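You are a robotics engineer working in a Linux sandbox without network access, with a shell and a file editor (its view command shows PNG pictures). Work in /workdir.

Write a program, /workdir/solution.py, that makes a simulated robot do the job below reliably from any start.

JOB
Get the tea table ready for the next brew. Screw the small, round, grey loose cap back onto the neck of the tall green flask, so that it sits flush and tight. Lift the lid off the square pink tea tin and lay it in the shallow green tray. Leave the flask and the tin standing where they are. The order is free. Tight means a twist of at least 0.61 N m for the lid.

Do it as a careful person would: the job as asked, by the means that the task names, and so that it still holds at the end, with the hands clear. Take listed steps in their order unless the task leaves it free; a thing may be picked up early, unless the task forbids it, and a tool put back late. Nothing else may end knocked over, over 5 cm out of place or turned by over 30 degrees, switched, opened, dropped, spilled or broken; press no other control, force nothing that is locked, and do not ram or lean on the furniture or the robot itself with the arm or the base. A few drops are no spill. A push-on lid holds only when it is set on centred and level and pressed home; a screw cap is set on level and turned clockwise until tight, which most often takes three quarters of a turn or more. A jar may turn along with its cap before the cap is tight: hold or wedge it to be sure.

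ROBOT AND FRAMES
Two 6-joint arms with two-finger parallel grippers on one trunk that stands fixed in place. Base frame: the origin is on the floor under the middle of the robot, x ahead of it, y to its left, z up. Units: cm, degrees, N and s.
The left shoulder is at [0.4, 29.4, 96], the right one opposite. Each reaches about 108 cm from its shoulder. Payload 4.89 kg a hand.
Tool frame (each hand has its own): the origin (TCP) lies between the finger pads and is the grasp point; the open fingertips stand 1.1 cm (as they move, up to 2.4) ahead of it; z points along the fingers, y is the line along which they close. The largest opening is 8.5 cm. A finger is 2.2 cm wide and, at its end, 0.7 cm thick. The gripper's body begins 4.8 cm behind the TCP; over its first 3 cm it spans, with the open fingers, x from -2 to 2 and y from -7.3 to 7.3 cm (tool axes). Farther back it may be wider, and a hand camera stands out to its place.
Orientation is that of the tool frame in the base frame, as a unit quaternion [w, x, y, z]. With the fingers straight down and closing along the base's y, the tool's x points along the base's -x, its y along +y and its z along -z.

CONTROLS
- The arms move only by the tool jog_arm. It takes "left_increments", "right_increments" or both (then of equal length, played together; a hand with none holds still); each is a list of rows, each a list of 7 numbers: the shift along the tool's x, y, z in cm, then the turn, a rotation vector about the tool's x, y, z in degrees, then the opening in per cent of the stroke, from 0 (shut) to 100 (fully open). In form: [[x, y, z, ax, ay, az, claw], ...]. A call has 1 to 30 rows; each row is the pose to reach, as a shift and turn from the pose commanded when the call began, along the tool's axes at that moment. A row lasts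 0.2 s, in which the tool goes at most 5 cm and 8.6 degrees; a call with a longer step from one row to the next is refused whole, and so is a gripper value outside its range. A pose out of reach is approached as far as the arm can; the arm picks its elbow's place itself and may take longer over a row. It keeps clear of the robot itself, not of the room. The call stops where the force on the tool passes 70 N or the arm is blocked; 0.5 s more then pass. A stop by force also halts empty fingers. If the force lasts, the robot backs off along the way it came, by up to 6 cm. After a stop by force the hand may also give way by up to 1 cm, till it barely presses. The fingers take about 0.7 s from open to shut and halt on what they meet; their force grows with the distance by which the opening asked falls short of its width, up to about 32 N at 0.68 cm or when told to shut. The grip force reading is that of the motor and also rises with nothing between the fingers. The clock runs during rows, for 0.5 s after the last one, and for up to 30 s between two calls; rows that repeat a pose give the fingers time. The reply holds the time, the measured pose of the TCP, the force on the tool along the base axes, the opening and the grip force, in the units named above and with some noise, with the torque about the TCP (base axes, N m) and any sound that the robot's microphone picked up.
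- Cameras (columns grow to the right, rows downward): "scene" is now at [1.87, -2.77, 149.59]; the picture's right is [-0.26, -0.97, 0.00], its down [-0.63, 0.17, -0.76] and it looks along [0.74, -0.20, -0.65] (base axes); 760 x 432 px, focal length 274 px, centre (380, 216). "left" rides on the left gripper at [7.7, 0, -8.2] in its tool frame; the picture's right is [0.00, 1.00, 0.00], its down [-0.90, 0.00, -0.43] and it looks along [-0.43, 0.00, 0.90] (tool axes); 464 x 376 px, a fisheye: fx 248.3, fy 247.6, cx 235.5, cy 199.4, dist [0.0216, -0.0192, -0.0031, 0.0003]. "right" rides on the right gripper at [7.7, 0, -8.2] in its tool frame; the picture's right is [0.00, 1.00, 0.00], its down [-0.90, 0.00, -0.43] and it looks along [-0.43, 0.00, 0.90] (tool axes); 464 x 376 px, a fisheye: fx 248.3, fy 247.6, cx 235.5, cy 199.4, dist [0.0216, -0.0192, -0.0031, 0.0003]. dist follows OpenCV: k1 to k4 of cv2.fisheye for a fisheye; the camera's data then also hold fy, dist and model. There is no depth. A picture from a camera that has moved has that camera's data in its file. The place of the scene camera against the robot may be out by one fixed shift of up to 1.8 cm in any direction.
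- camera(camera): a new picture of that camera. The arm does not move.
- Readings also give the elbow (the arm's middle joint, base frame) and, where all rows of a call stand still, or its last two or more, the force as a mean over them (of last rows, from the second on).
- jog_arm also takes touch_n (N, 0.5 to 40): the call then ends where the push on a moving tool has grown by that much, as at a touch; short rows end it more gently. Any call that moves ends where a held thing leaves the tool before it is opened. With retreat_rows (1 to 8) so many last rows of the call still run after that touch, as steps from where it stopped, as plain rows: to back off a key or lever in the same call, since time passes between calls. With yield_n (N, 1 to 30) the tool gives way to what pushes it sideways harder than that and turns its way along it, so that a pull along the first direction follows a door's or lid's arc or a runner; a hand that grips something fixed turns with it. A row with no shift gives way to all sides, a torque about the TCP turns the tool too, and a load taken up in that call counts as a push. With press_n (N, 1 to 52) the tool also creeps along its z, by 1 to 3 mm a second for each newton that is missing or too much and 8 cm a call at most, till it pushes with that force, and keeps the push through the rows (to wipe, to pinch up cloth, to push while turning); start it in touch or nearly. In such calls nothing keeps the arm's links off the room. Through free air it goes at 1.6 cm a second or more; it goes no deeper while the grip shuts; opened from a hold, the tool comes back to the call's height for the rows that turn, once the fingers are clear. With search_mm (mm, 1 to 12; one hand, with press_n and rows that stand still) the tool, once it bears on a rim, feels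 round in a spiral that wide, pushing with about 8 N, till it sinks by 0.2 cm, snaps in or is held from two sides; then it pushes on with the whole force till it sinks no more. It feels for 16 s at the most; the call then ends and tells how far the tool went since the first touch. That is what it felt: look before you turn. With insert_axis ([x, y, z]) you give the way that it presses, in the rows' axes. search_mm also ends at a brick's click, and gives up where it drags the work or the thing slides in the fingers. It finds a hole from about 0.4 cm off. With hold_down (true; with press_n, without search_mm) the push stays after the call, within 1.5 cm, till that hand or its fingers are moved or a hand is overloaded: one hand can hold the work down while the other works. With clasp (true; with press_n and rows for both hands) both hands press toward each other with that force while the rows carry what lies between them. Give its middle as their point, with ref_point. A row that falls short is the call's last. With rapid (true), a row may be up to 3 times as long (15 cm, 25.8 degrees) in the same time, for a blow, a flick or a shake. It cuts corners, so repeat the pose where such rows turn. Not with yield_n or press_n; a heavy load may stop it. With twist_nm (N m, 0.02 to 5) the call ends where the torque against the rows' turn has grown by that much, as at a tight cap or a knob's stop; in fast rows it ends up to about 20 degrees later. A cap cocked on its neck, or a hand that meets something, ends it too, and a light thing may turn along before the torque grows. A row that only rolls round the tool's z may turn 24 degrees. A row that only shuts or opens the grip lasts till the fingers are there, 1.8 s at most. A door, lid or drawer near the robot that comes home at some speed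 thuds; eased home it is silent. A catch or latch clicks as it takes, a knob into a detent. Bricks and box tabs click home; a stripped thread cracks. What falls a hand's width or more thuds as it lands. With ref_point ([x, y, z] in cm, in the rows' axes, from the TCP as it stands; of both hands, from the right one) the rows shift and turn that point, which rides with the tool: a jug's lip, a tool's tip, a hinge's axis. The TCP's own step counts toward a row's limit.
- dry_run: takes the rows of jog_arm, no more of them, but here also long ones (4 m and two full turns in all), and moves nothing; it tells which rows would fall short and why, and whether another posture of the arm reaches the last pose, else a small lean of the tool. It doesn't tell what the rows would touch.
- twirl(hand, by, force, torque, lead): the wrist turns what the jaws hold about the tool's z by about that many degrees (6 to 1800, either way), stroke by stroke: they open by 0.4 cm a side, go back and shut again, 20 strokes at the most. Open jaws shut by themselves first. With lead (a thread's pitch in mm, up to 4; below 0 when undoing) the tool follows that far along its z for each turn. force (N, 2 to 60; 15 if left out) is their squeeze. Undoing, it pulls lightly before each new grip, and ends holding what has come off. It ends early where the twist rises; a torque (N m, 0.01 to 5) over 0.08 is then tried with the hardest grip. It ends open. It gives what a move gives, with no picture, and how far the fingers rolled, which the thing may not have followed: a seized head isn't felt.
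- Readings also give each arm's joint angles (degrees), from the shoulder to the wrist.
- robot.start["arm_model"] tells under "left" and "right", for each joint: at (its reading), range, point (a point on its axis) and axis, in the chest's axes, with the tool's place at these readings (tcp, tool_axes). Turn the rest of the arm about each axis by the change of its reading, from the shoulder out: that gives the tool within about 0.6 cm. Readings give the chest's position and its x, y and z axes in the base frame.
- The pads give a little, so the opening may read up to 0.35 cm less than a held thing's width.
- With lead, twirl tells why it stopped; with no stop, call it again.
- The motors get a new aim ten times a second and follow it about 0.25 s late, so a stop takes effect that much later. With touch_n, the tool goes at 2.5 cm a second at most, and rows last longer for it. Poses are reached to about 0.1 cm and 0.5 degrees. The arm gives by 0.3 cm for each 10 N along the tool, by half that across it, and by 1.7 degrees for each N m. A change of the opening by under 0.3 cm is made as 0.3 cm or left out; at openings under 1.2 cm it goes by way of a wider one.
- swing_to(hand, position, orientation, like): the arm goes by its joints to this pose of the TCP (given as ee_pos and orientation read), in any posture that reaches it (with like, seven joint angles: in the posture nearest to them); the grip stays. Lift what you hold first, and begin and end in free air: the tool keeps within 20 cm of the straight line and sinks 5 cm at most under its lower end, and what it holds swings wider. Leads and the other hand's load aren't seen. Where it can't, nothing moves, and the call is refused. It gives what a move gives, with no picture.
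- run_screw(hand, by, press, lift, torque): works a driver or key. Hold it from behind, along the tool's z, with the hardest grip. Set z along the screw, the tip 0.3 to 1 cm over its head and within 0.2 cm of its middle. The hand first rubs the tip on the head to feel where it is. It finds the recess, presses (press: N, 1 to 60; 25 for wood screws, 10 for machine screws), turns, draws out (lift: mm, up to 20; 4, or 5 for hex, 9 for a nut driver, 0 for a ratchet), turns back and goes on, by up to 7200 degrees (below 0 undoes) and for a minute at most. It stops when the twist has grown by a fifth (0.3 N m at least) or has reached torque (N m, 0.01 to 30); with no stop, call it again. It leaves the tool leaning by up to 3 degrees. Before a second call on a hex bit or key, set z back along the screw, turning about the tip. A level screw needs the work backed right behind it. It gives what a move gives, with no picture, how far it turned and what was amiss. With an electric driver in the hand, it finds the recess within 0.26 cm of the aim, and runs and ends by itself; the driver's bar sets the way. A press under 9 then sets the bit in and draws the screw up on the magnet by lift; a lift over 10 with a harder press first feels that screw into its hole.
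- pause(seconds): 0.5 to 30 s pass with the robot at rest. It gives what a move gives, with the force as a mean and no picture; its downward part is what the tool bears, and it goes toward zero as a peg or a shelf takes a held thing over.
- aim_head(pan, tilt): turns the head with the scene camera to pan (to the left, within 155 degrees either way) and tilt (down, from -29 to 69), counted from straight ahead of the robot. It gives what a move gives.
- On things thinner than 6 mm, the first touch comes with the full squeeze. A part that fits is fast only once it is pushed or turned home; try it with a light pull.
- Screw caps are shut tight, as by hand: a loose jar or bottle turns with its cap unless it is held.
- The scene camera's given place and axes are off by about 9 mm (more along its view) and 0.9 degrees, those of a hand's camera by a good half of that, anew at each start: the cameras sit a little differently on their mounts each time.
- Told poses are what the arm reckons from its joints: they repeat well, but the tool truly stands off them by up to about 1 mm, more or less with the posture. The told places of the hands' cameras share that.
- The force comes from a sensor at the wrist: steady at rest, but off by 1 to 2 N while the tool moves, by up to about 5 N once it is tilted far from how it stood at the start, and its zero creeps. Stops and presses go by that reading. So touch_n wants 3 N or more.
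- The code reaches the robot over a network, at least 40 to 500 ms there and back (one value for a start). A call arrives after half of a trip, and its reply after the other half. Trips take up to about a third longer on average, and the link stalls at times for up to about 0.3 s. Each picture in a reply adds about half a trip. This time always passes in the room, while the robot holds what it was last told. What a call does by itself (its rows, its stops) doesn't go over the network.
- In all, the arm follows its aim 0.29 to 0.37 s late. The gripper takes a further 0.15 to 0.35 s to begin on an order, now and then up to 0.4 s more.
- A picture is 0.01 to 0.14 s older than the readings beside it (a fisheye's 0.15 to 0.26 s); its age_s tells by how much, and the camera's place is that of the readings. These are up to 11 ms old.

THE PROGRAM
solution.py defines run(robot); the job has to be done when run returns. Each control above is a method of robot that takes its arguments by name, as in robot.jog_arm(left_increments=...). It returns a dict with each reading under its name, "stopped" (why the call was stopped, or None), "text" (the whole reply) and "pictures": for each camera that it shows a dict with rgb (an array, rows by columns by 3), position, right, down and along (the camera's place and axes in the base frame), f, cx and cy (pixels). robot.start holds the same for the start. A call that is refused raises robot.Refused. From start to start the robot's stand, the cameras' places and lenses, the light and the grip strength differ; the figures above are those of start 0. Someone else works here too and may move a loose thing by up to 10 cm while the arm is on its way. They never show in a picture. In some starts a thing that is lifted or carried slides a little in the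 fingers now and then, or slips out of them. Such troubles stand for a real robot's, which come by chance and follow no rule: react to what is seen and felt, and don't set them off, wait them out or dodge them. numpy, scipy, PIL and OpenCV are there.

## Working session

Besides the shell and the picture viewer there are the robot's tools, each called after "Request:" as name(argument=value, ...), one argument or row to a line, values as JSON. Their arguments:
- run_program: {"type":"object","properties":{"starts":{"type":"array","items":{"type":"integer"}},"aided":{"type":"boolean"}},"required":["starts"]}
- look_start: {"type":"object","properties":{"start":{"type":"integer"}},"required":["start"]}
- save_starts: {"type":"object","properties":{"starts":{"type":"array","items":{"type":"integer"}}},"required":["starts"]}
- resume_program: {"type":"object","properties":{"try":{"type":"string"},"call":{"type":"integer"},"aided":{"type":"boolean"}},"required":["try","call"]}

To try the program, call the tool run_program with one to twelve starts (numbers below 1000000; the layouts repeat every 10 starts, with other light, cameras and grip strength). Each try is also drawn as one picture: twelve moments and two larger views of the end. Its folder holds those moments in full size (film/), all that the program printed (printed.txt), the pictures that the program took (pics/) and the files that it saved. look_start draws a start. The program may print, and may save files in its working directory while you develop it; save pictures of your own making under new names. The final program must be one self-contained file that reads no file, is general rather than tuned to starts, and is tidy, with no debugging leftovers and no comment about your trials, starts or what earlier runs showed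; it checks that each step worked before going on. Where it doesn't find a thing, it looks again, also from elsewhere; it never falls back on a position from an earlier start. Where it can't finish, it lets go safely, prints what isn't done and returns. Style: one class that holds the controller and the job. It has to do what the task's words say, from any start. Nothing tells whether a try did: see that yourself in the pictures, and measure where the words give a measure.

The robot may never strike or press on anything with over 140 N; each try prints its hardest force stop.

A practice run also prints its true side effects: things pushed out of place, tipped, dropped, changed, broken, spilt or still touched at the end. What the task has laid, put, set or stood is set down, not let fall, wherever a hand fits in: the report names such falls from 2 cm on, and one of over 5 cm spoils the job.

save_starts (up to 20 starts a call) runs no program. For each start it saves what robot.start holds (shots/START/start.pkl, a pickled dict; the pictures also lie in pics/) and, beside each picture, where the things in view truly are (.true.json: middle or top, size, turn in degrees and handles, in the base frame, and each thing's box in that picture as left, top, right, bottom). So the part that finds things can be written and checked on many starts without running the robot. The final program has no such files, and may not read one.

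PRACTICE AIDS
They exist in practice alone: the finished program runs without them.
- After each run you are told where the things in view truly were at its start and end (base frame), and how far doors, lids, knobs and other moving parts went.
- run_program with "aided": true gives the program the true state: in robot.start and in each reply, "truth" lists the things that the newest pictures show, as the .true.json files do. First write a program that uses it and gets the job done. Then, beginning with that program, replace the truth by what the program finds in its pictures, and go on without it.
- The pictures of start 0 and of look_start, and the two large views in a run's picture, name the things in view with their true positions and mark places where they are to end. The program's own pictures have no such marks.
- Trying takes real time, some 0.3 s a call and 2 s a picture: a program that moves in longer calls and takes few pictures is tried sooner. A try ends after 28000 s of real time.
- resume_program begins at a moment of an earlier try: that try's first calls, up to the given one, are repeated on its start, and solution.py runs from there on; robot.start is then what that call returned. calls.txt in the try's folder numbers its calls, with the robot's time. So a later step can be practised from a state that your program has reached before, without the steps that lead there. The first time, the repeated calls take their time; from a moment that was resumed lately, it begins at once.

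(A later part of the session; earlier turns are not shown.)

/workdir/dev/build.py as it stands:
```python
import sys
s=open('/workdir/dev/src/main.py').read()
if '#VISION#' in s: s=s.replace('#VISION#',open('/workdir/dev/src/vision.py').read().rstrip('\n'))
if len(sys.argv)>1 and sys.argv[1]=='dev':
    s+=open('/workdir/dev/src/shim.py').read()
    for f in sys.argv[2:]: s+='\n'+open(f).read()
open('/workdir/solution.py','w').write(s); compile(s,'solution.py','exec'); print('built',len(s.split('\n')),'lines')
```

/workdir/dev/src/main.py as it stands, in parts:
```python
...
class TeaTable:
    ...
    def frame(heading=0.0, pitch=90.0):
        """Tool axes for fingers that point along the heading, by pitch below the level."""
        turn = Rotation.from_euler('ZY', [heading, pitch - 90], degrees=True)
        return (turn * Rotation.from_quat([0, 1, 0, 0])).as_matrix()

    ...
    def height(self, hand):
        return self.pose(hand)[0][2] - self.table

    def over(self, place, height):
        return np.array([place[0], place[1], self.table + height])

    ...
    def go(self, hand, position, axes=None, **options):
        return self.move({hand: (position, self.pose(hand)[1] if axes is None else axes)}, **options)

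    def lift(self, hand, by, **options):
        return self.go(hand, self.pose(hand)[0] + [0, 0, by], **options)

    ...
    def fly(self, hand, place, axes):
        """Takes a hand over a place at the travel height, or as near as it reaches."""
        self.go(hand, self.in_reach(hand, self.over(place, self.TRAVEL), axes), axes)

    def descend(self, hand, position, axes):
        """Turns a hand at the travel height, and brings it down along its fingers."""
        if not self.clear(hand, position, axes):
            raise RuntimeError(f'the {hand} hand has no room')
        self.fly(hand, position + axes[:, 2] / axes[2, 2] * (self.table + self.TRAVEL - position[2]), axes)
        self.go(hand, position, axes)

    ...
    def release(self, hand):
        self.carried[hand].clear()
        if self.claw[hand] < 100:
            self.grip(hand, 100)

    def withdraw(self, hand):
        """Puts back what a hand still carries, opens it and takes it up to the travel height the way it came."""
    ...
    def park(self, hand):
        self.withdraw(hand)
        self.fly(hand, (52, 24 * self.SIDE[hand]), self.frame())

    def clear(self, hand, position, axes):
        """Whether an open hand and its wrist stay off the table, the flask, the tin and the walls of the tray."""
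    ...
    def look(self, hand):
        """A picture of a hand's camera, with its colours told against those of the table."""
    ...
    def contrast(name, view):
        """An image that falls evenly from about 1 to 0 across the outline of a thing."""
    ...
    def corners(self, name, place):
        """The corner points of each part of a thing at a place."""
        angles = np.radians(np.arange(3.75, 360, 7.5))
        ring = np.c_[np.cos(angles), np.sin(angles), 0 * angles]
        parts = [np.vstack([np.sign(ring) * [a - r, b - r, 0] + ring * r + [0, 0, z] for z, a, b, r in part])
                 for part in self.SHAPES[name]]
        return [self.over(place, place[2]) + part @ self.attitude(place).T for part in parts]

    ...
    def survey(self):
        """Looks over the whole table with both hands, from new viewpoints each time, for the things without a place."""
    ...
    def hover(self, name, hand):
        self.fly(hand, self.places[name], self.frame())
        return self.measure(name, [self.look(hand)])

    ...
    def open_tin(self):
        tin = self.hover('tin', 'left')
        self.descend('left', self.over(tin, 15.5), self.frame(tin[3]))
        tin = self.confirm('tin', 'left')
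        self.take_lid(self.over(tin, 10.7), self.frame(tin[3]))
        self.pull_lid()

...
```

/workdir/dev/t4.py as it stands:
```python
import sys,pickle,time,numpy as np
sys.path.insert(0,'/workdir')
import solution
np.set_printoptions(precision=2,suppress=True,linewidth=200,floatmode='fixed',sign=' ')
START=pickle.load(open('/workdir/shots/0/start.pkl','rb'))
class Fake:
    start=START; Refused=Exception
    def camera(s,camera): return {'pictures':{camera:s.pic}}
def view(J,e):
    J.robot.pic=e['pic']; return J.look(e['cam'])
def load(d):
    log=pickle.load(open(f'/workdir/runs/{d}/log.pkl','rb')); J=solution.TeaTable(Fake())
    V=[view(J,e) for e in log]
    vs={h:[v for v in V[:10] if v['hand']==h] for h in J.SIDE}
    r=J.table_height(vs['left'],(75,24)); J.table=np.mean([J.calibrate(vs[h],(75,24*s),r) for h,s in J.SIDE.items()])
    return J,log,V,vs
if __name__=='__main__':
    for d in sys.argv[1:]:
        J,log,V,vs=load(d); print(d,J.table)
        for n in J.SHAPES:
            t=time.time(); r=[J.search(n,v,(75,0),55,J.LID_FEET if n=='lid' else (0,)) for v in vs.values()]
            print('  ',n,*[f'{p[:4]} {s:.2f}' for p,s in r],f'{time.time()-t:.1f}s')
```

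```bash
cd /workdir && grep -nE "lay_lid|TRUE|fit|search \['lid|choose|in_tray" runs/019_start4/trace.txt | grep -vE "survey|screw_cap" | sed -E "s/move<go<//; s/<lay_lid<attempt//; s/ T\[[^]]*\]//; s/; the commanded.*//; s/the force on the tool changed by as much as was asked/TOUCH/" | cut -c1-170 | sed -n 22,150p
```

```text
55:34 t66.8 grip<release<withdraw<pull_lid<open_tin   R [70.21, 9.89, 85.52] F[3.8, 2.2, 1.7] w8.51 g0.0 j23.9
56:35 t68.5 withdraw<pull_lid<open_tin   R [61.25, 9.91, 85.69] F[4.2, 1.5, 2.0] w8.51 g0.0 j27.8
57:36 t70.8 withdraw<pull_lid<open_tin   R [50.23, 10.01, 97.56] F[4.3, 1.9, 1.9] w8.51 g0.0 j34.8
58:37 t74.0 withdraw<pull_lid<open_tin   R [52.06, -21.98, 101.8] F[4.1, 1.9, 2.0] w8.51 g0.2 j7.6
59:38 t76.2 withdraw<pull_lid<open_tin   R [52.02, -22.08, 117.96] F[2.3, 0.5, 0.9] w8.51 g0.0 j8.9
60:39 t80.2 carry<set_lid_down   L [67.87, 19.84, 94.86] F[0.1, 0.0, -0.2] w8.12 g27.6 j-82.2
61:40 tNone look<set_lid_down camera {'camera': 'left'}
62:      TRUE ('tea tin', (7.4, 7.4, 11.3)) (72.0, 9.9, 85.6, 0.0, 0)
63:      TRUE ('lid', (8.2, 8.2, 1.8)) (67.9, 19.8, 95.2, -90.0, 0)
65:     fit ['tray'] [[67.93, 26.83, 0.0, -0.01, 0.0, 0.0], 0.95]
66:41 t82.5 carry<set_lid_down   L [67.89, 26.78, 94.94] F[-0.7, -0.3, 0.1] w8.12 g27.5 j-88.1
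67:42 t84.3 carry<set_lid_down   L [67.95, 26.88, 85.89] F[-0.1, 0.2, -0.4] w8.12 g27.3 j-88.7
68:43 t88.5 carry<set_lid_down  {'touch_n': 4} L [67.97, 26.87, 81.69] F[0.0, 1.0, 0.5] w8.12 g27.6 j-88.7 | stopped in row 17 (left hand): TOUCH
69:44 t90.1 grip<release<set_lid_down   L [67.96, 26.87, 81.68] F[-0.4, 1.1, 0.0] w8.51 g0.1 j-88.7
70:45 t91.5 lift<withdraw<set_lid_down   L [67.96, 26.88, 84.68] F[0.3, 0.8, -0.2] w8.51 g0.0 j-88.7
71:46 t94.5 fly<withdraw<set_lid_down   L [67.94, 26.87, 112.9] F[0.5, 0.0, -1.4] w8.51 g0.1 j-88.7
72:47 t95.8 fly<find_lid   L [67.94, 26.87, 112.89] F[0.9, 0.2, -1.0] w8.51 g0.1 j-88.2
73:48 tNone look<find_lid camera {'camera': 'left'}
74:      TRUE ('lid', (8.2, 8.2, 1.8)) (67.9, 26.9, 81.3, -90.0, 0)
75:49 t100.2 fly<find_lid   L [67.92, 26.81, 112.87] F[0.5, 0.3, -0.4] w8.51 g0.0 j1.5
76:50 tNone look<find_lid camera {'camera': 'left'}
77:51 t104.5 fly<find_lid   L [67.93, 26.81, 112.87] F[0.4, 1.0, -0.6] w8.51 g0.0 j91.7
78:52 tNone look<find_lid camera {'camera': 'left'}
79:53 t108.8 fly<find_lid   L [67.93, 26.81, 112.88] F[0.0, -0.2, 0.0] w8.51 g0.1 j1.7
80:     search ['lid', 14] [[67.93, 26.83, 0.2, 0.0, 0.0, 0.0], 0.99]
81:     fit ['lid'] [[67.82, 26.49, 1.3, -0.46, -18.17, -1.45], 0.86]
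82:     in_tray [] [np.False_]
88:     fit ['flask'] [[69.95, -10.11, 0.0, 55.06, 0.0, 0.0], 0.93]
93:     fit ['flask'] [[69.92, -10.09, 0.0, 51.58, 0.0, 0.0], 0.93]
99:     fit ['flask'] [[69.82, -10.07, 0.0, 23.58, 0.0, 0.0], 0.57]
103:     fit ['cap'] [[74.96, -25.1, 0.0, -0.55, 0.0, 0.0], 1.0]
104:     choose_grip ['right', 30] [0, 90]
109:     fit ['cap'] [[74.9, -25.1, 0.0, -5.1, 0.0, 0.0], 1.0]
121:      TRUE ('lid', (5.8, 5.8, 1.8)) (70.0, -10.0, 105.5, 0.0, 0)
123:     fit ['cap'] [[69.8, -10.1, 24.88, 0.0, 0.0, 0.0], 0.97]
156:      TRUE ('tea flask', (10.0, 10.0, 25.8)) (69.9, -10.1, 92.9, 0.0, 0)
157:      TRUE ('lid', (5.8, 5.8, 1.8)) (70.0, -10.1, 105.3, 100.0, 0)
159:     fit ['cap'] [[69.76, -10.16, 24.56, 0.0, 0.0, 0.0], 0.97]
171:121 t238.0 fly<hover   L [67.94, 26.89, 112.71] F[-1.1, -0.2, -1.1] w8.51 g0.1 j1.6
172:122 tNone look<hover camera {'camera': 'left'}
173:      TRUE ('tea flask', (10.0, 10.0, 25.8)) (70.0, -10.1, 92.9, 0.0, 0)
175:     fit ['tray'] [[67.84, 26.87, 0.0, -0.02, 0.0, 0.0], 0.88]
176:123 t242.4 fly<find_lid<recover_lid   L [67.75, 26.54, 112.9] F[0.1, 0.5, -0.1] w8.51 g0.1 j-87.9
177:124 tNone look<find_lid<recover_lid camera {'camera': 'left'}
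178:125 t246.7 fly<find_lid<recover_lid   L [67.86, 26.51, 112.91] F[-0.4, 0.8, -0.3] w8.51 g0.0 j2.2
179:126 tNone look<find_lid<recover_lid camera {'camera': 'left'}
180:127 t251.0 fly<find_lid<recover_lid   L [67.85, 26.41, 112.91] F[-0.3, 0.2, 0.0] w8.51 g0.1 j92.0
181:128 tNone look<find_lid<recover_lid camera {'camera': 'left'}
182:129 t255.3 fly<find_lid<recover_lid   L [67.82, 26.49, 112.84] F[-0.2, 0.0, -0.3] w8.51 g0.0 j1.9
183:     search ['lid', 14] [[67.82, 26.49, 0.2, 0.0, 0.0, 0.0], 1.0]
184:     fit ['lid'] [[67.81, 26.52, 1.15, -1.33, -16.49, -1.75], 0.9]
185:     choose_grip ['left', 90] [-90, 90]
186:130 t259.8 fly<descend<recover_lid   L [66.77, 35.96, 112.88] F[-0.1, 0.3, -1.0] w8.51 g0.1 j-105.3
187:131 t262.8 descend<recover_lid   L [67.75, 27.61, 84.76] F[0.4, 1.5, -0.3] w8.51 g0.1 j-97.0
188:132 t264.2 take_lid<recover_lid   L [67.74, 27.64, 84.67] F[-0.5, 0.8, -0.9] w8.51 g0.0 j-97.0
189:133 t265.6 take_lid<recover_lid   L [67.7, 27.45, 84.39] F[0.3, 0.9, -0.4] w8.51 g0.1 j-96.8
190:134 t268.7 take_lid<recover_lid  {'touch_n': 4} L [67.78, 26.81, 81.92] F[-0.5, 0.1, 0.2] w8.51 g0.5 j-96.2 | stopped in row 11 (left hand): TOUCH
191:135 t271.1 grip<take_lid<recover_lid   L [67.76, 26.83, 82.05] F[0.3, 0.5, 4.2] w8.21 g27.7 j-96.1
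192:136 t273.1 carry<recover_lid   L [67.65, 27.97, 85.75] F[0.2, 0.0, -0.7] w8.15 g27.3 j-97.3
193:137 t274.9 carry<recover_lid   L [67.34, 30.66, 94.89] F[0.7, 1.2, -1.0] w8.15 g27.6 j-100.0
194:138 t276.9 carry<set_lid_down<recover_lid   L [67.8, 19.84, 94.84] F[-1.2, 1.0, -0.7] w8.15 g27.3 j-82.3
195:139 tNone look<set_lid_down<recover_lid camera {'camera': 'left'}
196:      TRUE ('lid', (8.2, 8.2, 1.8)) (67.8, 20.3, 93.6, -90.0, 15)
197:      TRUE ('kit tray', (17.0, 11.0, 3.0)) (68.2, 27.0, 81.5, 0.0, 0)
199:     fit ['tray'] [[68.13, 26.83, 0.0, 0.18, 0.0, 0.0], 0.94]
200:140 t279.1 carry<set_lid_down<recover_lid   L [68.2, 26.86, 94.9] F[-0.6, -0.1, -0.8] w8.15 g27.4 j-88.1
201:141 t280.9 carry<set_lid_down<recover_lid   L [68.06, 26.8, 85.84] F[-0.8, 0.8, 0.0] w8.15 g27.4 j-88.1
202:142 t283.8 carry<set_lid_down<recover_lid  {'touch_n': 4} L [68.14, 26.8, 83.48] F[-0.5, 0.5, -0.2] w8.15 g28.2 j-88.1 | stopped in row 10 (left hand): TOUCH
220:160 t330.1 fly<hover   L [68.17, 26.88, 112.8] F[-1.1, -0.2, -0.4] w8.51 g0.1 j1.5
221:161 tNone look<hover camera {'camera': 'left'}
222:      TRUE ('lid', (8.2, 8.2, 1.8)) (67.8, 27.0, 81.3, -91.0, 0)
223:      TRUE ('kit tray', (17.0, 11.0, 3.0)) (68.2, 26.9, 81.5, 0.0, 0)
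225:     fit ['tray'] [[68.09, 26.82, 0.0, 0.21, 0.0, 0.0], 0.93]
243:     search ['lid', 55] [[67.5, 27.0, 0.2, 0.0, 0.0, 0.0], 0.97]
244:     search ['lid', 55] [[67.5, 27.5, 0.2, 0.0, 0.0, 0.0], 0.65]
245:177 t358.3 fly<find_lid<recover_lid   L [67.53, 27.02, 112.9] F[-1.5, 0.6, -0.1] w8.51 g0.0 j-88.7
246:178 tNone look<find_lid<recover_lid camera {'camera': 'left'}
247:179 t362.6 fly<find_lid<recover_lid   L [67.52, 27.04, 112.93] F[-0.6, 0.8, -1.1] w8.51 g0.1 j1.6
248:180 tNone look<find_lid<recover_lid camera {'camera': 'left'}
249:181 t366.9 fly<find_lid<recover_lid   L [67.53, 27.02, 112.85] F[-1.4, 0.7, -0.8] w8.51 g0.1 j91.4
250:182 tNone look<find_lid<recover_lid camera {'camera': 'left'}
251:183 t371.3 fly<find_lid<recover_lid   L [67.53, 27.02, 112.86] F[-1.0, 0.3, 0.1] w8.51 g0.1 j1.7
252:     search ['lid', 14] [[67.5, 27.0, 0.2, 0.0, 0.0, 0.0], 1.0]
253:     fit ['lid'] [[67.75, 26.85, 0.6, -0.25, 0.35, -3.15], 0.89]
254:     choose_grip ['left', 90] [0, 90]
255:184 t373.4 fly<descend<recover_lid   L [65.88, 26.64, 112.91] F[-0.5, 0.7, -0.7] w8.51 g0.1 j1.8
256:185 t376.4 descend<recover_lid   L [67.53, 26.72, 84.28] F[-1.3, 0.1, -0.4] w8.51 g0.1 j1.7
257:186 t377.8 take_lid<recover_lid   L [67.58, 26.84, 84.38] F[-1.3, -0.2, -0.7] w8.51 g0.1 j1.4
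258:187 t379.2 take_lid<recover_lid   L [67.57, 26.82, 83.88] F[-0.5, 0.7, -0.1] w8.51 g0.0 j1.6
259:188 t380.8 take_lid<recover_lid  {'touch_n': 4} L [67.61, 26.82, 83.58] F[-0.9, 0.8, 0.4] w8.51 g0.1 j1.5 | stopped in row 4 (left hand): TOUCH
260:189 t382.6 press<take_lid<recover_lid  {'press_n': 6} L [67.63, 26.77, 83.53] F[-2.7, 1.1, 5.6] w8.57 g0.7 j1.4
261:190 t384.0 take_lid<recover_lid   L [67.49, 26.8, 84.8] F[-1.0, -0.1, -1.3] w8.51 g0.1 j1.6
262:191 t385.4 take_lid<recover_lid   L [67.55, 26.69, 84.29] F[-0.6, 0.7, -0.6] w8.51 g0.0 j1.7
263:192 t386.8 take_lid<recover_lid   L [67.56, 26.62, 84.11] F[-0.2, 1.0, 2.9] w8.51 g0.2 j1.6
264:193 t388.2 take_lid<recover_lid  {'touch_n': 4} L [67.57, 26.62, 84.08] F[-0.8, 0.5, 1.0] w8.51 g0.3 j1.4 | stopped in row 3 (left hand): TOUCH
265:194 t390.0 press<take_lid<recover_lid  {'press_n': 6} L [67.58, 26.6, 84.06] F[-3.3, 0.1, 6.0] w8.57 g0.4 j1.3
266:195 t391.4 take_lid<recover_lid   L [67.47, 26.62, 85.25] F[-0.4, 0.7, -1.3] w8.51 g0.1 j1.5
267:196 t392.9 take_lid<recover_lid   L [67.54, 26.42, 84.35] F[-0.6, 0.0, -0.7] w8.51 g0.1 j2.4
268:197 t394.2 take_lid<recover_lid   L [67.59, 26.48, 84.13] F[-1.6, -1.2, 4.0] w8.51 g0.2 j1.5
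269:198 t395.6 take_lid<recover_lid  {'touch_n': 4} L [67.63, 26.49, 84.14] F[-1.2, 0.8, 1.6] w8.51 g0.2 j1.5 | stopped in row 3 (left hand): TOUCH
270:199 t397.4 press<take_lid<recover_lid  {'press_n': 6} L [67.57, 26.39, 84.07] F[-1.8, -0.5, 5.3] w8.57 g0.7 j1.5
271:200 t398.8 take_lid<recover_lid   L [67.47, 26.42, 85.27] F[-0.8, -0.2, -1.0] w8.51 g0.0 j1.7
272:201 t400.2 take_lid<recover_lid   L [67.56, 26.3, 84.35] F[-1.2, 0.0, -0.3] w8.51 g0.0 j1.8
273:202 t401.6 take_lid<recover_lid   L [67.57, 26.25, 84.16] F[-1.6, 0.5, 4.1] w8.57 g0.3 j2.3
274:203 t403.1 take_lid<recover_lid  {'touch_n': 4} L [67.57, 26.2, 84.17] F[-1.0, 0.1, 1.0] w8.51 g0.0 j2.3 | stopped in row 3 (left hand): TOUCH
275:204 t404.9 press<take_lid<recover_lid  {'press_n': 6} L [67.55, 26.26, 84.13] F[-2.5, -0.8, 5.7] w8.51 g0.3 j2.0
276:205 t406.3 take_lid<recover_lid   L [67.46, 26.28, 85.4] F[-1.4, -0.2, -1.2] w8.51 g0.1 j2.3
277:206 t407.7 take_lid<recover_lid   L [67.52, 26.1, 84.34] F[-0.5, 0.3, -0.1] w8.51 g0.1 j2.5
278:207 t409.1 take_lid<recover_lid   L [67.54, 26.08, 84.11] F[-2.0, 1.0, 3.1] w8.51 g0.1 j1.7
279:208 t410.5 take_lid<recover_lid  {'touch_n': 4} L [67.56, 26.1, 84.12] F[-0.4, 0.7, 1.0] w8.51 g0.5 j1.5 | stopped in row 3 (left hand): TOUCH
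280:209 t412.3 press<take_lid<recover_lid  {'press_n': 6} L [67.54, 26.03, 84.1] F[-2.6, -0.6, 5.5] w8.57 g0.3 j2.0
281:210 t413.7 take_lid<recover_lid   L [67.42, 26.12, 85.36] F[-1.2, -0.1, -0.7] w8.51 g0.1 j2.3
282:211 t415.1 take_lid<recover_lid   L [67.56, 25.89, 84.31] F[-1.1, 0.0, -0.4] w8.51 g0.0 j2.5
283:212 t416.5 take_lid<recover_lid   L [67.59, 25.87, 84.09] F[-1.5, 0.2, 4.0] w8.57 g0.3 j2.3
284:213 t418.0 take_lid<recover_lid  {'touch_n': 4} L [67.61, 25.85, 84.09] F[-1.1, 1.0, 1.1] w8.57 g0.1 j2.1 | stopped in row 3 (left hand): TOUCH
285:214 t419.8 press<take_lid<recover_lid  {'press_n': 6} L [67.59, 25.85, 84.07] F[-1.8, -0.4, 4.5] w8.57 g0.2 j2.2
286:215 t421.2 take_lid<recover_lid   L [67.49, 25.85, 85.28] F[-0.6, -0.1, -0.9] w8.51 g0.0 j2.4
291:220 t431.9 fly<hover   L [68.11, 26.78, 112.86] F[-0.8, 0.2, -0.6] w8.51 g0.0 j1.8
292:221 tNone look<hover camera {'camera': 'left'}
293:      TRUE ('lid', (8.2, 8.2, 1.8)) (67.7, 27.0, 81.3, -91.0, 0)
294:      TRUE ('kit tray', (17.0, 11.0, 3.0)) (68.1, 26.9, 81.5, 0.0, 0)
296:     fit ['tray'] [[68.01, 26.76, 0.0, -0.18, 0.0, 0.0], 0.85]
297:222 t436.4 fly<find_lid<recover_lid   L [67.76, 26.82, 112.92] F[-1.6, 0.3, -0.4] w8.51 g0.2 j-88.7
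298:223 tNone look<find_lid<recover_lid camera {'camera': 'left'}
299:224 t440.8 fly<find_lid<recover_lid   L [67.75, 26.83, 112.87] F[-1.2, -0.2, -0.5] w8.51 g0.1 j1.8
300:225 tNone look<find_lid<recover_lid camera {'camera': 'left'}
301:226 t445.1 fly<find_lid<recover_lid   L [67.71, 26.9, 112.91] F[-1.2, 1.0, -0.7] w8.51 g0.1 j91.4
302:227 tNone look<find_lid<recover_lid camera {'camera': 'left'}
303:228 t449.5 fly<find_lid<recover_lid   L [67.75, 26.85, 112.87] F[-1.0, -0.1, -0.5] w8.51 g0.1 j1.7
```

```bash
cd /workdir && cat > dev/t5.py <<'EOF'
from t4 import *
import cv2
def proj(J,v,P):
    eye,axes=J.eye(v); x,y,z=((P-eye)@axes).T; r=np.hypot(x,y); a=np.arctan2(r,z); s=a*np.polyval([*v['dist'][::-1],1],a*a)/r
    return np.c_[v['cx']+v['f']*x*s,v['cy']+v['fy']*y*s]
def crop(J,v,name,places,half=45,sc=5,img=None):
    c=proj(J,v,J.corners(name,places[0])[-1]).mean(0).astype(int)
    im=v['rgb'][...,::-1] if img is None else np.repeat((np.clip(img,0,1)*255).astype(np.uint8)[...,None],3,2)
    im=cv2.copyMakeBorder(np.ascontiguousarray(im),99,99,99,99,0)[c[1]+99-half:c[1]+99+half,c[0]+99-half:c[0]+99+half]
    im=cv2.resize(im,None,fx=sc,fy=sc,interpolation=cv2.INTER_CUBIC)
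    for p,col in zip(places,[(0,255,255),(255,255,0)]):
        q=(proj(J,v,J.corners(name,p)[-1])-c+half+.5)*sc
        cv2.polylines(im,[cv2.convexHull(q.astype(np.float32)).astype(np.int32)],True,col,1)
    return im
if __name__=='__main__':
    J,log,V,vs=load('019_start4')
    W=[v for e,v in zip(log,V) if 'find_lid' in e['stack']][:3]
    T=np.array([67.9,26.9,80.4-J.table,0,0,0]); B=np.array([67.82, 26.49, 1.3, -0.46, -18.17, -1.45])
    cv2.imwrite('/workdir/m.png',np.vstack([np.hstack([crop(J,v,'lid',[T,B]) for v in W]),np.hstack([crop(J,v,'lid',[T],img=J.contrast('lid',v)*.6+.2) for v in W])]))
EOF
cd dev && python t5.py
```

```text
(no output)
```

View /workdir/m.png

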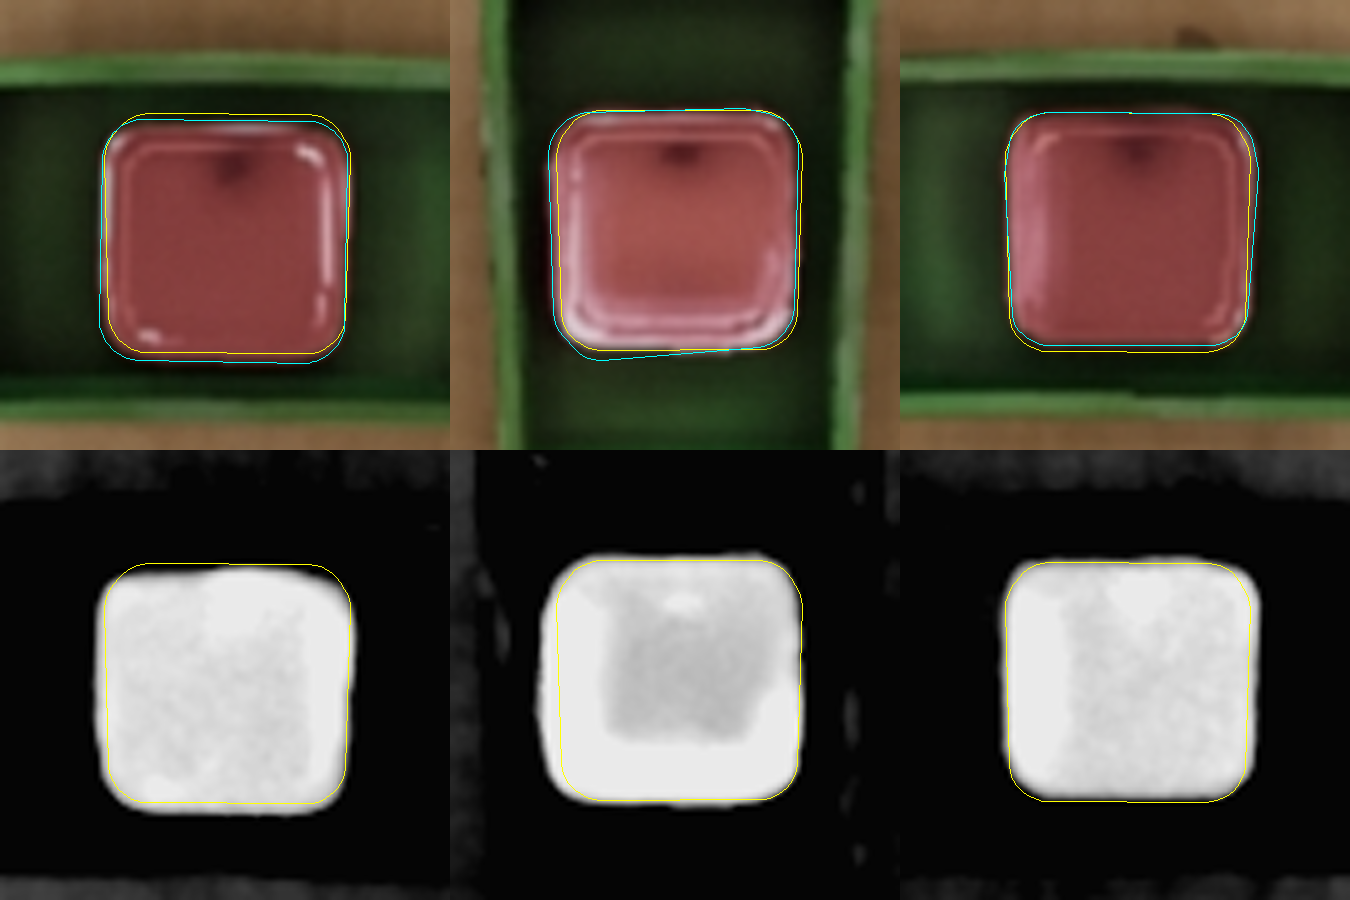

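```bash
cd /workdir && grep -nE "lay_lid|TRUE|fit|choose|in_tray" runs/019_start4/trace.txt | grep -vE "survey|screw_cap|find_lid" | sed -E "s/move<go<//; s/<lay_lid<attempt//; s/ T\[[^]]*\]//; s/; the commanded.*//; s/the force on the tool changed by as much as was asked/TOUCH/" | cut -c1-170 | awk -F: '$1>303' | head -50
cat > dev/x5.py <<'EOF'
def experiment(s):
    import os,re
    np.set_printoptions(suppress=True)
    s.survey(); s.hover('tray','left'); s.open_tin(); s.park('right')
    k=int(round(s.robot.start['left_ee_pos'][0]*100))
    k=CASES.get(k,k)
    tray=s.places['tray']; tin=s.places['tin']
    rng=np.random.default_rng(k)
    spots=[(0,-6.8,-90),(0,-4,-75),(6.5,-4,-90),(-5,-6,-50),(2,-0.3,-90),(-9.5,0,-90),(3,-8.8,-80),(-13,-12,-20),(4,-17,-20),(7,1,-60),(-3,4.2,-100),(0,-5.4,-90)]
    n=int(open('/dev/null').read() or 0)
    dx,dy,hd=spots[k%len(spots)]
    P=tray[:2]+[dx,dy]
    s.go('left',s.over(P,15),s.frame(hd)); s.go('left',s.over(P,1),stride=.5,touch_n=3); s.lift('left',1); s.release('left'); s.withdraw('left')
    s.fly('left',P,s.frame())
    t=[t for t in s.robot.camera(camera='left')['truth'] if t['name']=='lid' and t['size'][0]>7][0]; print(k%len(spots),t['centre'],t['yaw'],t.get('tilt'))
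    P=np.array(t['centre']); h=max(13.5,P[2]-80+7)
    def near(back):
        for hd in ((-90,0,90,150) if back else (150,90,0,-90)):
            ax=s.frame(hd); pos=s.over(P,h)+back*ax[:,0]
            if s.clear('left',pos,ax):
                if s.height('left')>30: s.descend('left',pos,ax)
                else: s.go('left',pos,ax)
                s.look('left')
            else: print('no room',hd,back)
    near(5); near(0)
CASES={}
EOF
python - <<'EOF'
import pickle,glob
for d in sorted(glob.glob('/workdir/shots/*'),key=lambda d:int(d.split('/')[-1])):
    s=pickle.load(open(d+'/start.pkl','rb')); print(d.split('/')[-1],int(round(s['left_ee_pos'][0]*100)),end='; ')
EOF
```

```text
305:     fit ['lid'] [[67.64, 26.74, 0.78, -1.96, -5.69, -2.17], 0.88]
306:     choose_grip ['left', 90] [-90, 90]
307:229 t454.3 fly<descend<recover_lid   L [66.42, 29.95, 112.86] F[-0.8, 0.4, -0.8] w8.51 g0.0 j-95.6
308:230 t457.4 descend<recover_lid   L [67.44, 26.99, 84.48] F[-0.8, -0.1, -0.2] w8.51 g0.1 j-92.6
309:231 t458.8 take_lid<recover_lid   L [67.53, 27.11, 84.49] F[-1.2, 0.3, -0.5] w8.51 g0.0 j-92.7
310:232 t460.2 take_lid<recover_lid   L [67.56, 27.12, 84.12] F[-0.9, 0.0, -0.4] w8.51 g0.0 j-92.5
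311:233 t463.2 take_lid<recover_lid  {'touch_n': 4} L [67.56, 26.79, 81.77] F[-0.6, -0.2, 0.3] w8.51 g0.1 j-92.2 | stopped in row 11 (left hand): TOUCH
312:234 t465.8 grip<take_lid<recover_lid   L [67.55, 26.81, 81.92] F[-1.2, 0.4, 5.1] w8.15 g28.1 j-92.2
313:235 t468.1 carry<recover_lid   L [67.44, 27.15, 85.74] F[-0.6, 0.5, -0.8] w7.04 g1.8 j-92.5 | stopped in row 6 (left hand): the held thing left the tool
320:242 t483.5 fly<hover   L [68.08, 26.8, 112.88] F[-0.9, -0.2, -0.8] w8.48 g0.1 j1.7
321:243 tNone look<hover camera {'camera': 'left'}
322:      TRUE ('lid', (8.2, 8.2, 1.8)) (67.9, 27.3, 81.3, -92.0, 0)
323:      TRUE ('kit tray', (17.0, 11.0, 3.0)) (68.3, 26.9, 81.5, 0.0, 0)
325:     fit ['tray'] [[68.17, 26.76, 0.0, 0.0, 0.0, 0.0], 0.87]
334:     fit ['lid'] [[67.69, 27.32, 1.04, -1.04, 15.85, -0.66], 0.87]
335:     choose_grip ['left', 90] [-90, 90]
336:251 t505.5 fly<descend<recover_lid   L [67.32, 18.23, 112.84] F[-1.4, 0.3, -0.2] w8.48 g0.0 j-75.6
337:252 t508.5 descend<recover_lid   L [67.65, 26.35, 84.59] F[-1.4, -0.3, -0.2] w8.48 g0.0 j-82.8
338:253 t509.9 take_lid<recover_lid   L [67.66, 26.35, 84.61] F[-1.4, -0.1, -0.3] w8.48 g0.0 j-82.8
339:254 t511.2 take_lid<recover_lid   L [67.62, 26.35, 84.27] F[-1.5, 0.5, 0.0] w8.48 g0.1 j-82.3
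340:255 t514.3 take_lid<recover_lid  {'touch_n': 4} L [67.74, 27.06, 81.78] F[-1.9, -0.5, 1.3] w8.51 g0.7 j-82.9 | stopped in row 11 (left hand): TOUCH
341:256 t516.0 grip<take_lid<recover_lid   L [67.74, 27.02, 81.96] F[-2.0, 0.3, 3.5] w8.15 g27.5 j-83.0
342:257 t518.0 carry<recover_lid   L [67.7, 25.88, 85.63] F[-1.4, 0.5, -1.2] w8.15 g27.2 j-81.9
343:258 t519.9 carry<recover_lid   L [67.61, 23.26, 94.9] F[-1.6, -0.2, -1.0] w8.15 g27.3 j-79.6
344:259 t521.6 carry<set_lid_down<recover_lid   L [68.19, 19.78, 94.9] F[-2.1, 0.6, -1.0] w8.15 g27.6 j-81.7
345:260 tNone look<set_lid_down<recover_lid camera {'camera': 'left'}
346:      TRUE ('lid', (8.2, 8.2, 1.8)) (68.2, 19.8, 93.8, -90.0, 15)
347:      TRUE ('kit tray', (17.0, 11.0, 3.0)) (68.5, 26.9, 81.5, 0.0, 0)
349:     fit ['tray'] [[68.47, 26.75, 0.0, -0.37, 0.0, 0.0], 0.94]
350:261 t523.9 carry<set_lid_down<recover_lid   L [68.48, 26.77, 94.86] F[-0.7, 0.3, -0.9] w8.15 g27.4 j-88.9
351:262 t525.5 carry<set_lid_down<recover_lid   L [68.5, 26.73, 85.84] F[-1.3, 0.3, -0.9] w6.8 g1.7 j-88.4 | stopped in row 4 (left hand): the held thing left the tool
358:269 t540.5 fly<hover   L [68.47, 26.82, 112.88] F[-1.4, 0.4, -0.5] w8.51 g0.1 j1.4
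359:270 tNone look<hover camera {'camera': 'left'}
360:      TRUE ('lid', (8.2, 8.2, 1.8)) (68.5, 26.0, 81.3, -90.0, 0)
362:     fit ['tray'] [[68.4, 26.79, 0.0, -0.32, 0.0, 0.0], 0.87]
390:     fit ['lid'] [[68.37, 25.64, 0.79, -0.49, -10.65, -2.68], 0.82]
391:     choose_grip ['left', 90] [-90, 90]
392:293 t585.5 fly<descend<recover_lid   L [66.9, 31.72, 112.9] F[-0.9, 0.1, -1.0] w8.51 g0.1 j-97.8
393:294 t588.6 descend<recover_lid   L [68.26, 26.37, 84.4] F[-0.9, -0.1, 0.3] w8.51 g0.1 j-92.6
394:295 t590.0 take_lid<recover_lid   L [68.17, 26.4, 84.48] F[-0.1, 0.1, -1.1] w8.51 g0.0 j-92.6
395:296 t591.3 take_lid<recover_lid   L [68.17, 26.27, 84.06] F[-0.5, 0.5, -0.2] w8.51 g0.1 j-92.0
396:297 t594.1 take_lid<recover_lid  {'touch_n': 4} L [68.33, 25.82, 81.88] F[-0.9, 0.8, 0.4] w8.51 g0.1 j-91.9 | stopped in row 10 (left hand): TOUCH
397:298 t596.6 grip<take_lid<recover_lid   L [68.32, 25.82, 82.03] F[-0.8, 0.5, 2.3] w8.21 g27.5 j-91.8
398:299 t598.8 carry<recover_lid   L [68.13, 26.6, 85.79] F[-0.2, -0.2, -1.2] w8.21 g27.5 j-92.6
399:300 t600.6 carry<recover_lid   L [67.76, 28.37, 94.96] F[-0.9, 0.7, -1.9] w8.15 g27.0 j-94.3
400:301 t602.4 carry<set_lid_down<recover_lid   L [68.37, 19.75, 94.85] F[-0.3, 0.3, -0.8] w8.15 g27.1 j-82.3
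401:302 tNone look<set_lid_down<recover_lid camera {'camera': 'left'}
402:      TRUE ('lid', (8.2, 8.2, 1.8)) (68.3, 20.1, 93.7, -90.0, 9)
403:      TRUE ('kit tray', (17.0, 11.0, 3.0)) (68.7, 26.9, 81.5, 0.0, 0)
405:     fit ['tray'] [[68.61, 26.72, 0.0, -0.2, 0.0, 0.0], 0.94]
0 3629; 1 5143; 2 4472; 3 3574; 4 3607; 5 5146; 6 3693; 7 4345; 8 5185; 9 4461; 10 4456; 11 4988; 12 3577; 13 5197; 14 4456; 15 4194; 16 4573; 17 4279; 18 4168; 19 5165; 
```

```bash
cd /workdir && grep -n "left the tool" runs/019_start4/calls.txt | cut -c1-200; sed -n 258,266p runs/019_start4/calls.txt | cut -c1-160; cat > solution.py <<'EOF'
def run(robot):
    robot.jog_arm(left_increments=[[0,0,-3*k,0,0,0,100] for k in range(1,8)])
EOF
```

```text
258 519.9 s jog_arm
259 521.6 s jog_arm
260 522.0 s camera
261 523.9 s jog_arm
262 525.5 s jog_arm
263 526.9 s jog_arm
264 528.3 s jog_arm
265 530.5 s jog_arm
266 531.9 s jog_arm
```

Request:
resume_program(
  try="019_start4",
  call=262,
  aided=true,
)

```text
start 4: the program ran to its end; ended at 528 s after 1 calls; force stops 0; side effects: none; picture: runs/020_start4/film.png
truly, at the start (base frame, cm): tea flask middle [70.0, -10.0, 92.9], turned 0.0 degrees; tea tin middle [72.0, 10.0, 85.6], turned 0.0 degrees
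truly, at the end (base frame, cm): tea flask middle [70.0, -10.1, 92.9], turned 0.0 degrees; tea tin middle [72.0, 9.9, 85.6], turned 0.0 degrees; lid middle [70.0, -10.1, 105.3], turned 100.0 degrees; lid middle [68.5, 26.0, 81.3], turned -90.0 degrees; kit tray middle [68.5, 26.9, 81.5], turned 0.0 degrees; mug middle [96.0, 28.0, 84.7], turned -60.0 degrees; kettle switch middle [73.3, 56.3, 83.8], turned to 0.0 degrees (shut 0.0, open 14.0); kettle lid middle [83.1, 61.5, 101.5], turned to -0.0 degrees (shut 0.0, open 82.0); mug middle [98.0, 15.0, 84.7], turned -20.0 degrees; kettle middle [83.0, 58.7, 91.4], turned -90.0 degrees; mug middle [95.0, 2.0, 84.7], turned 20.0 degrees
truly, parts that move: kettle lid turns from 0 (shut) to 82 (open) degrees: -0 at the start, -0 to -0 on the way, -0 at the end; kettle switch turns from 0 (shut) to 14 (open) degrees: 0 at the start, 0 to 0 on the way, 0 at the end; first aid drawer slides from 0 (shut) to 312 (open) mm: 0 at the start, 0 to 0 on the way, 0 at the end; tea drawer slides from 0 (shut) to 312 (open) mm: 0 at the start, 0 to 0 on the way, 0 at the end
```

```bash
cd /workdir && sed -i "s/^CASES={}/CASES={k:i for i,k in enumerate([3629,5143,4472,3574,3607,5146,3693,4345,5185,4461,4456,4988])}/; /dev\/null/d" dev/x5.py && python dev/build.py dev dev/x5.py
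```

```text
built 807 lines
```

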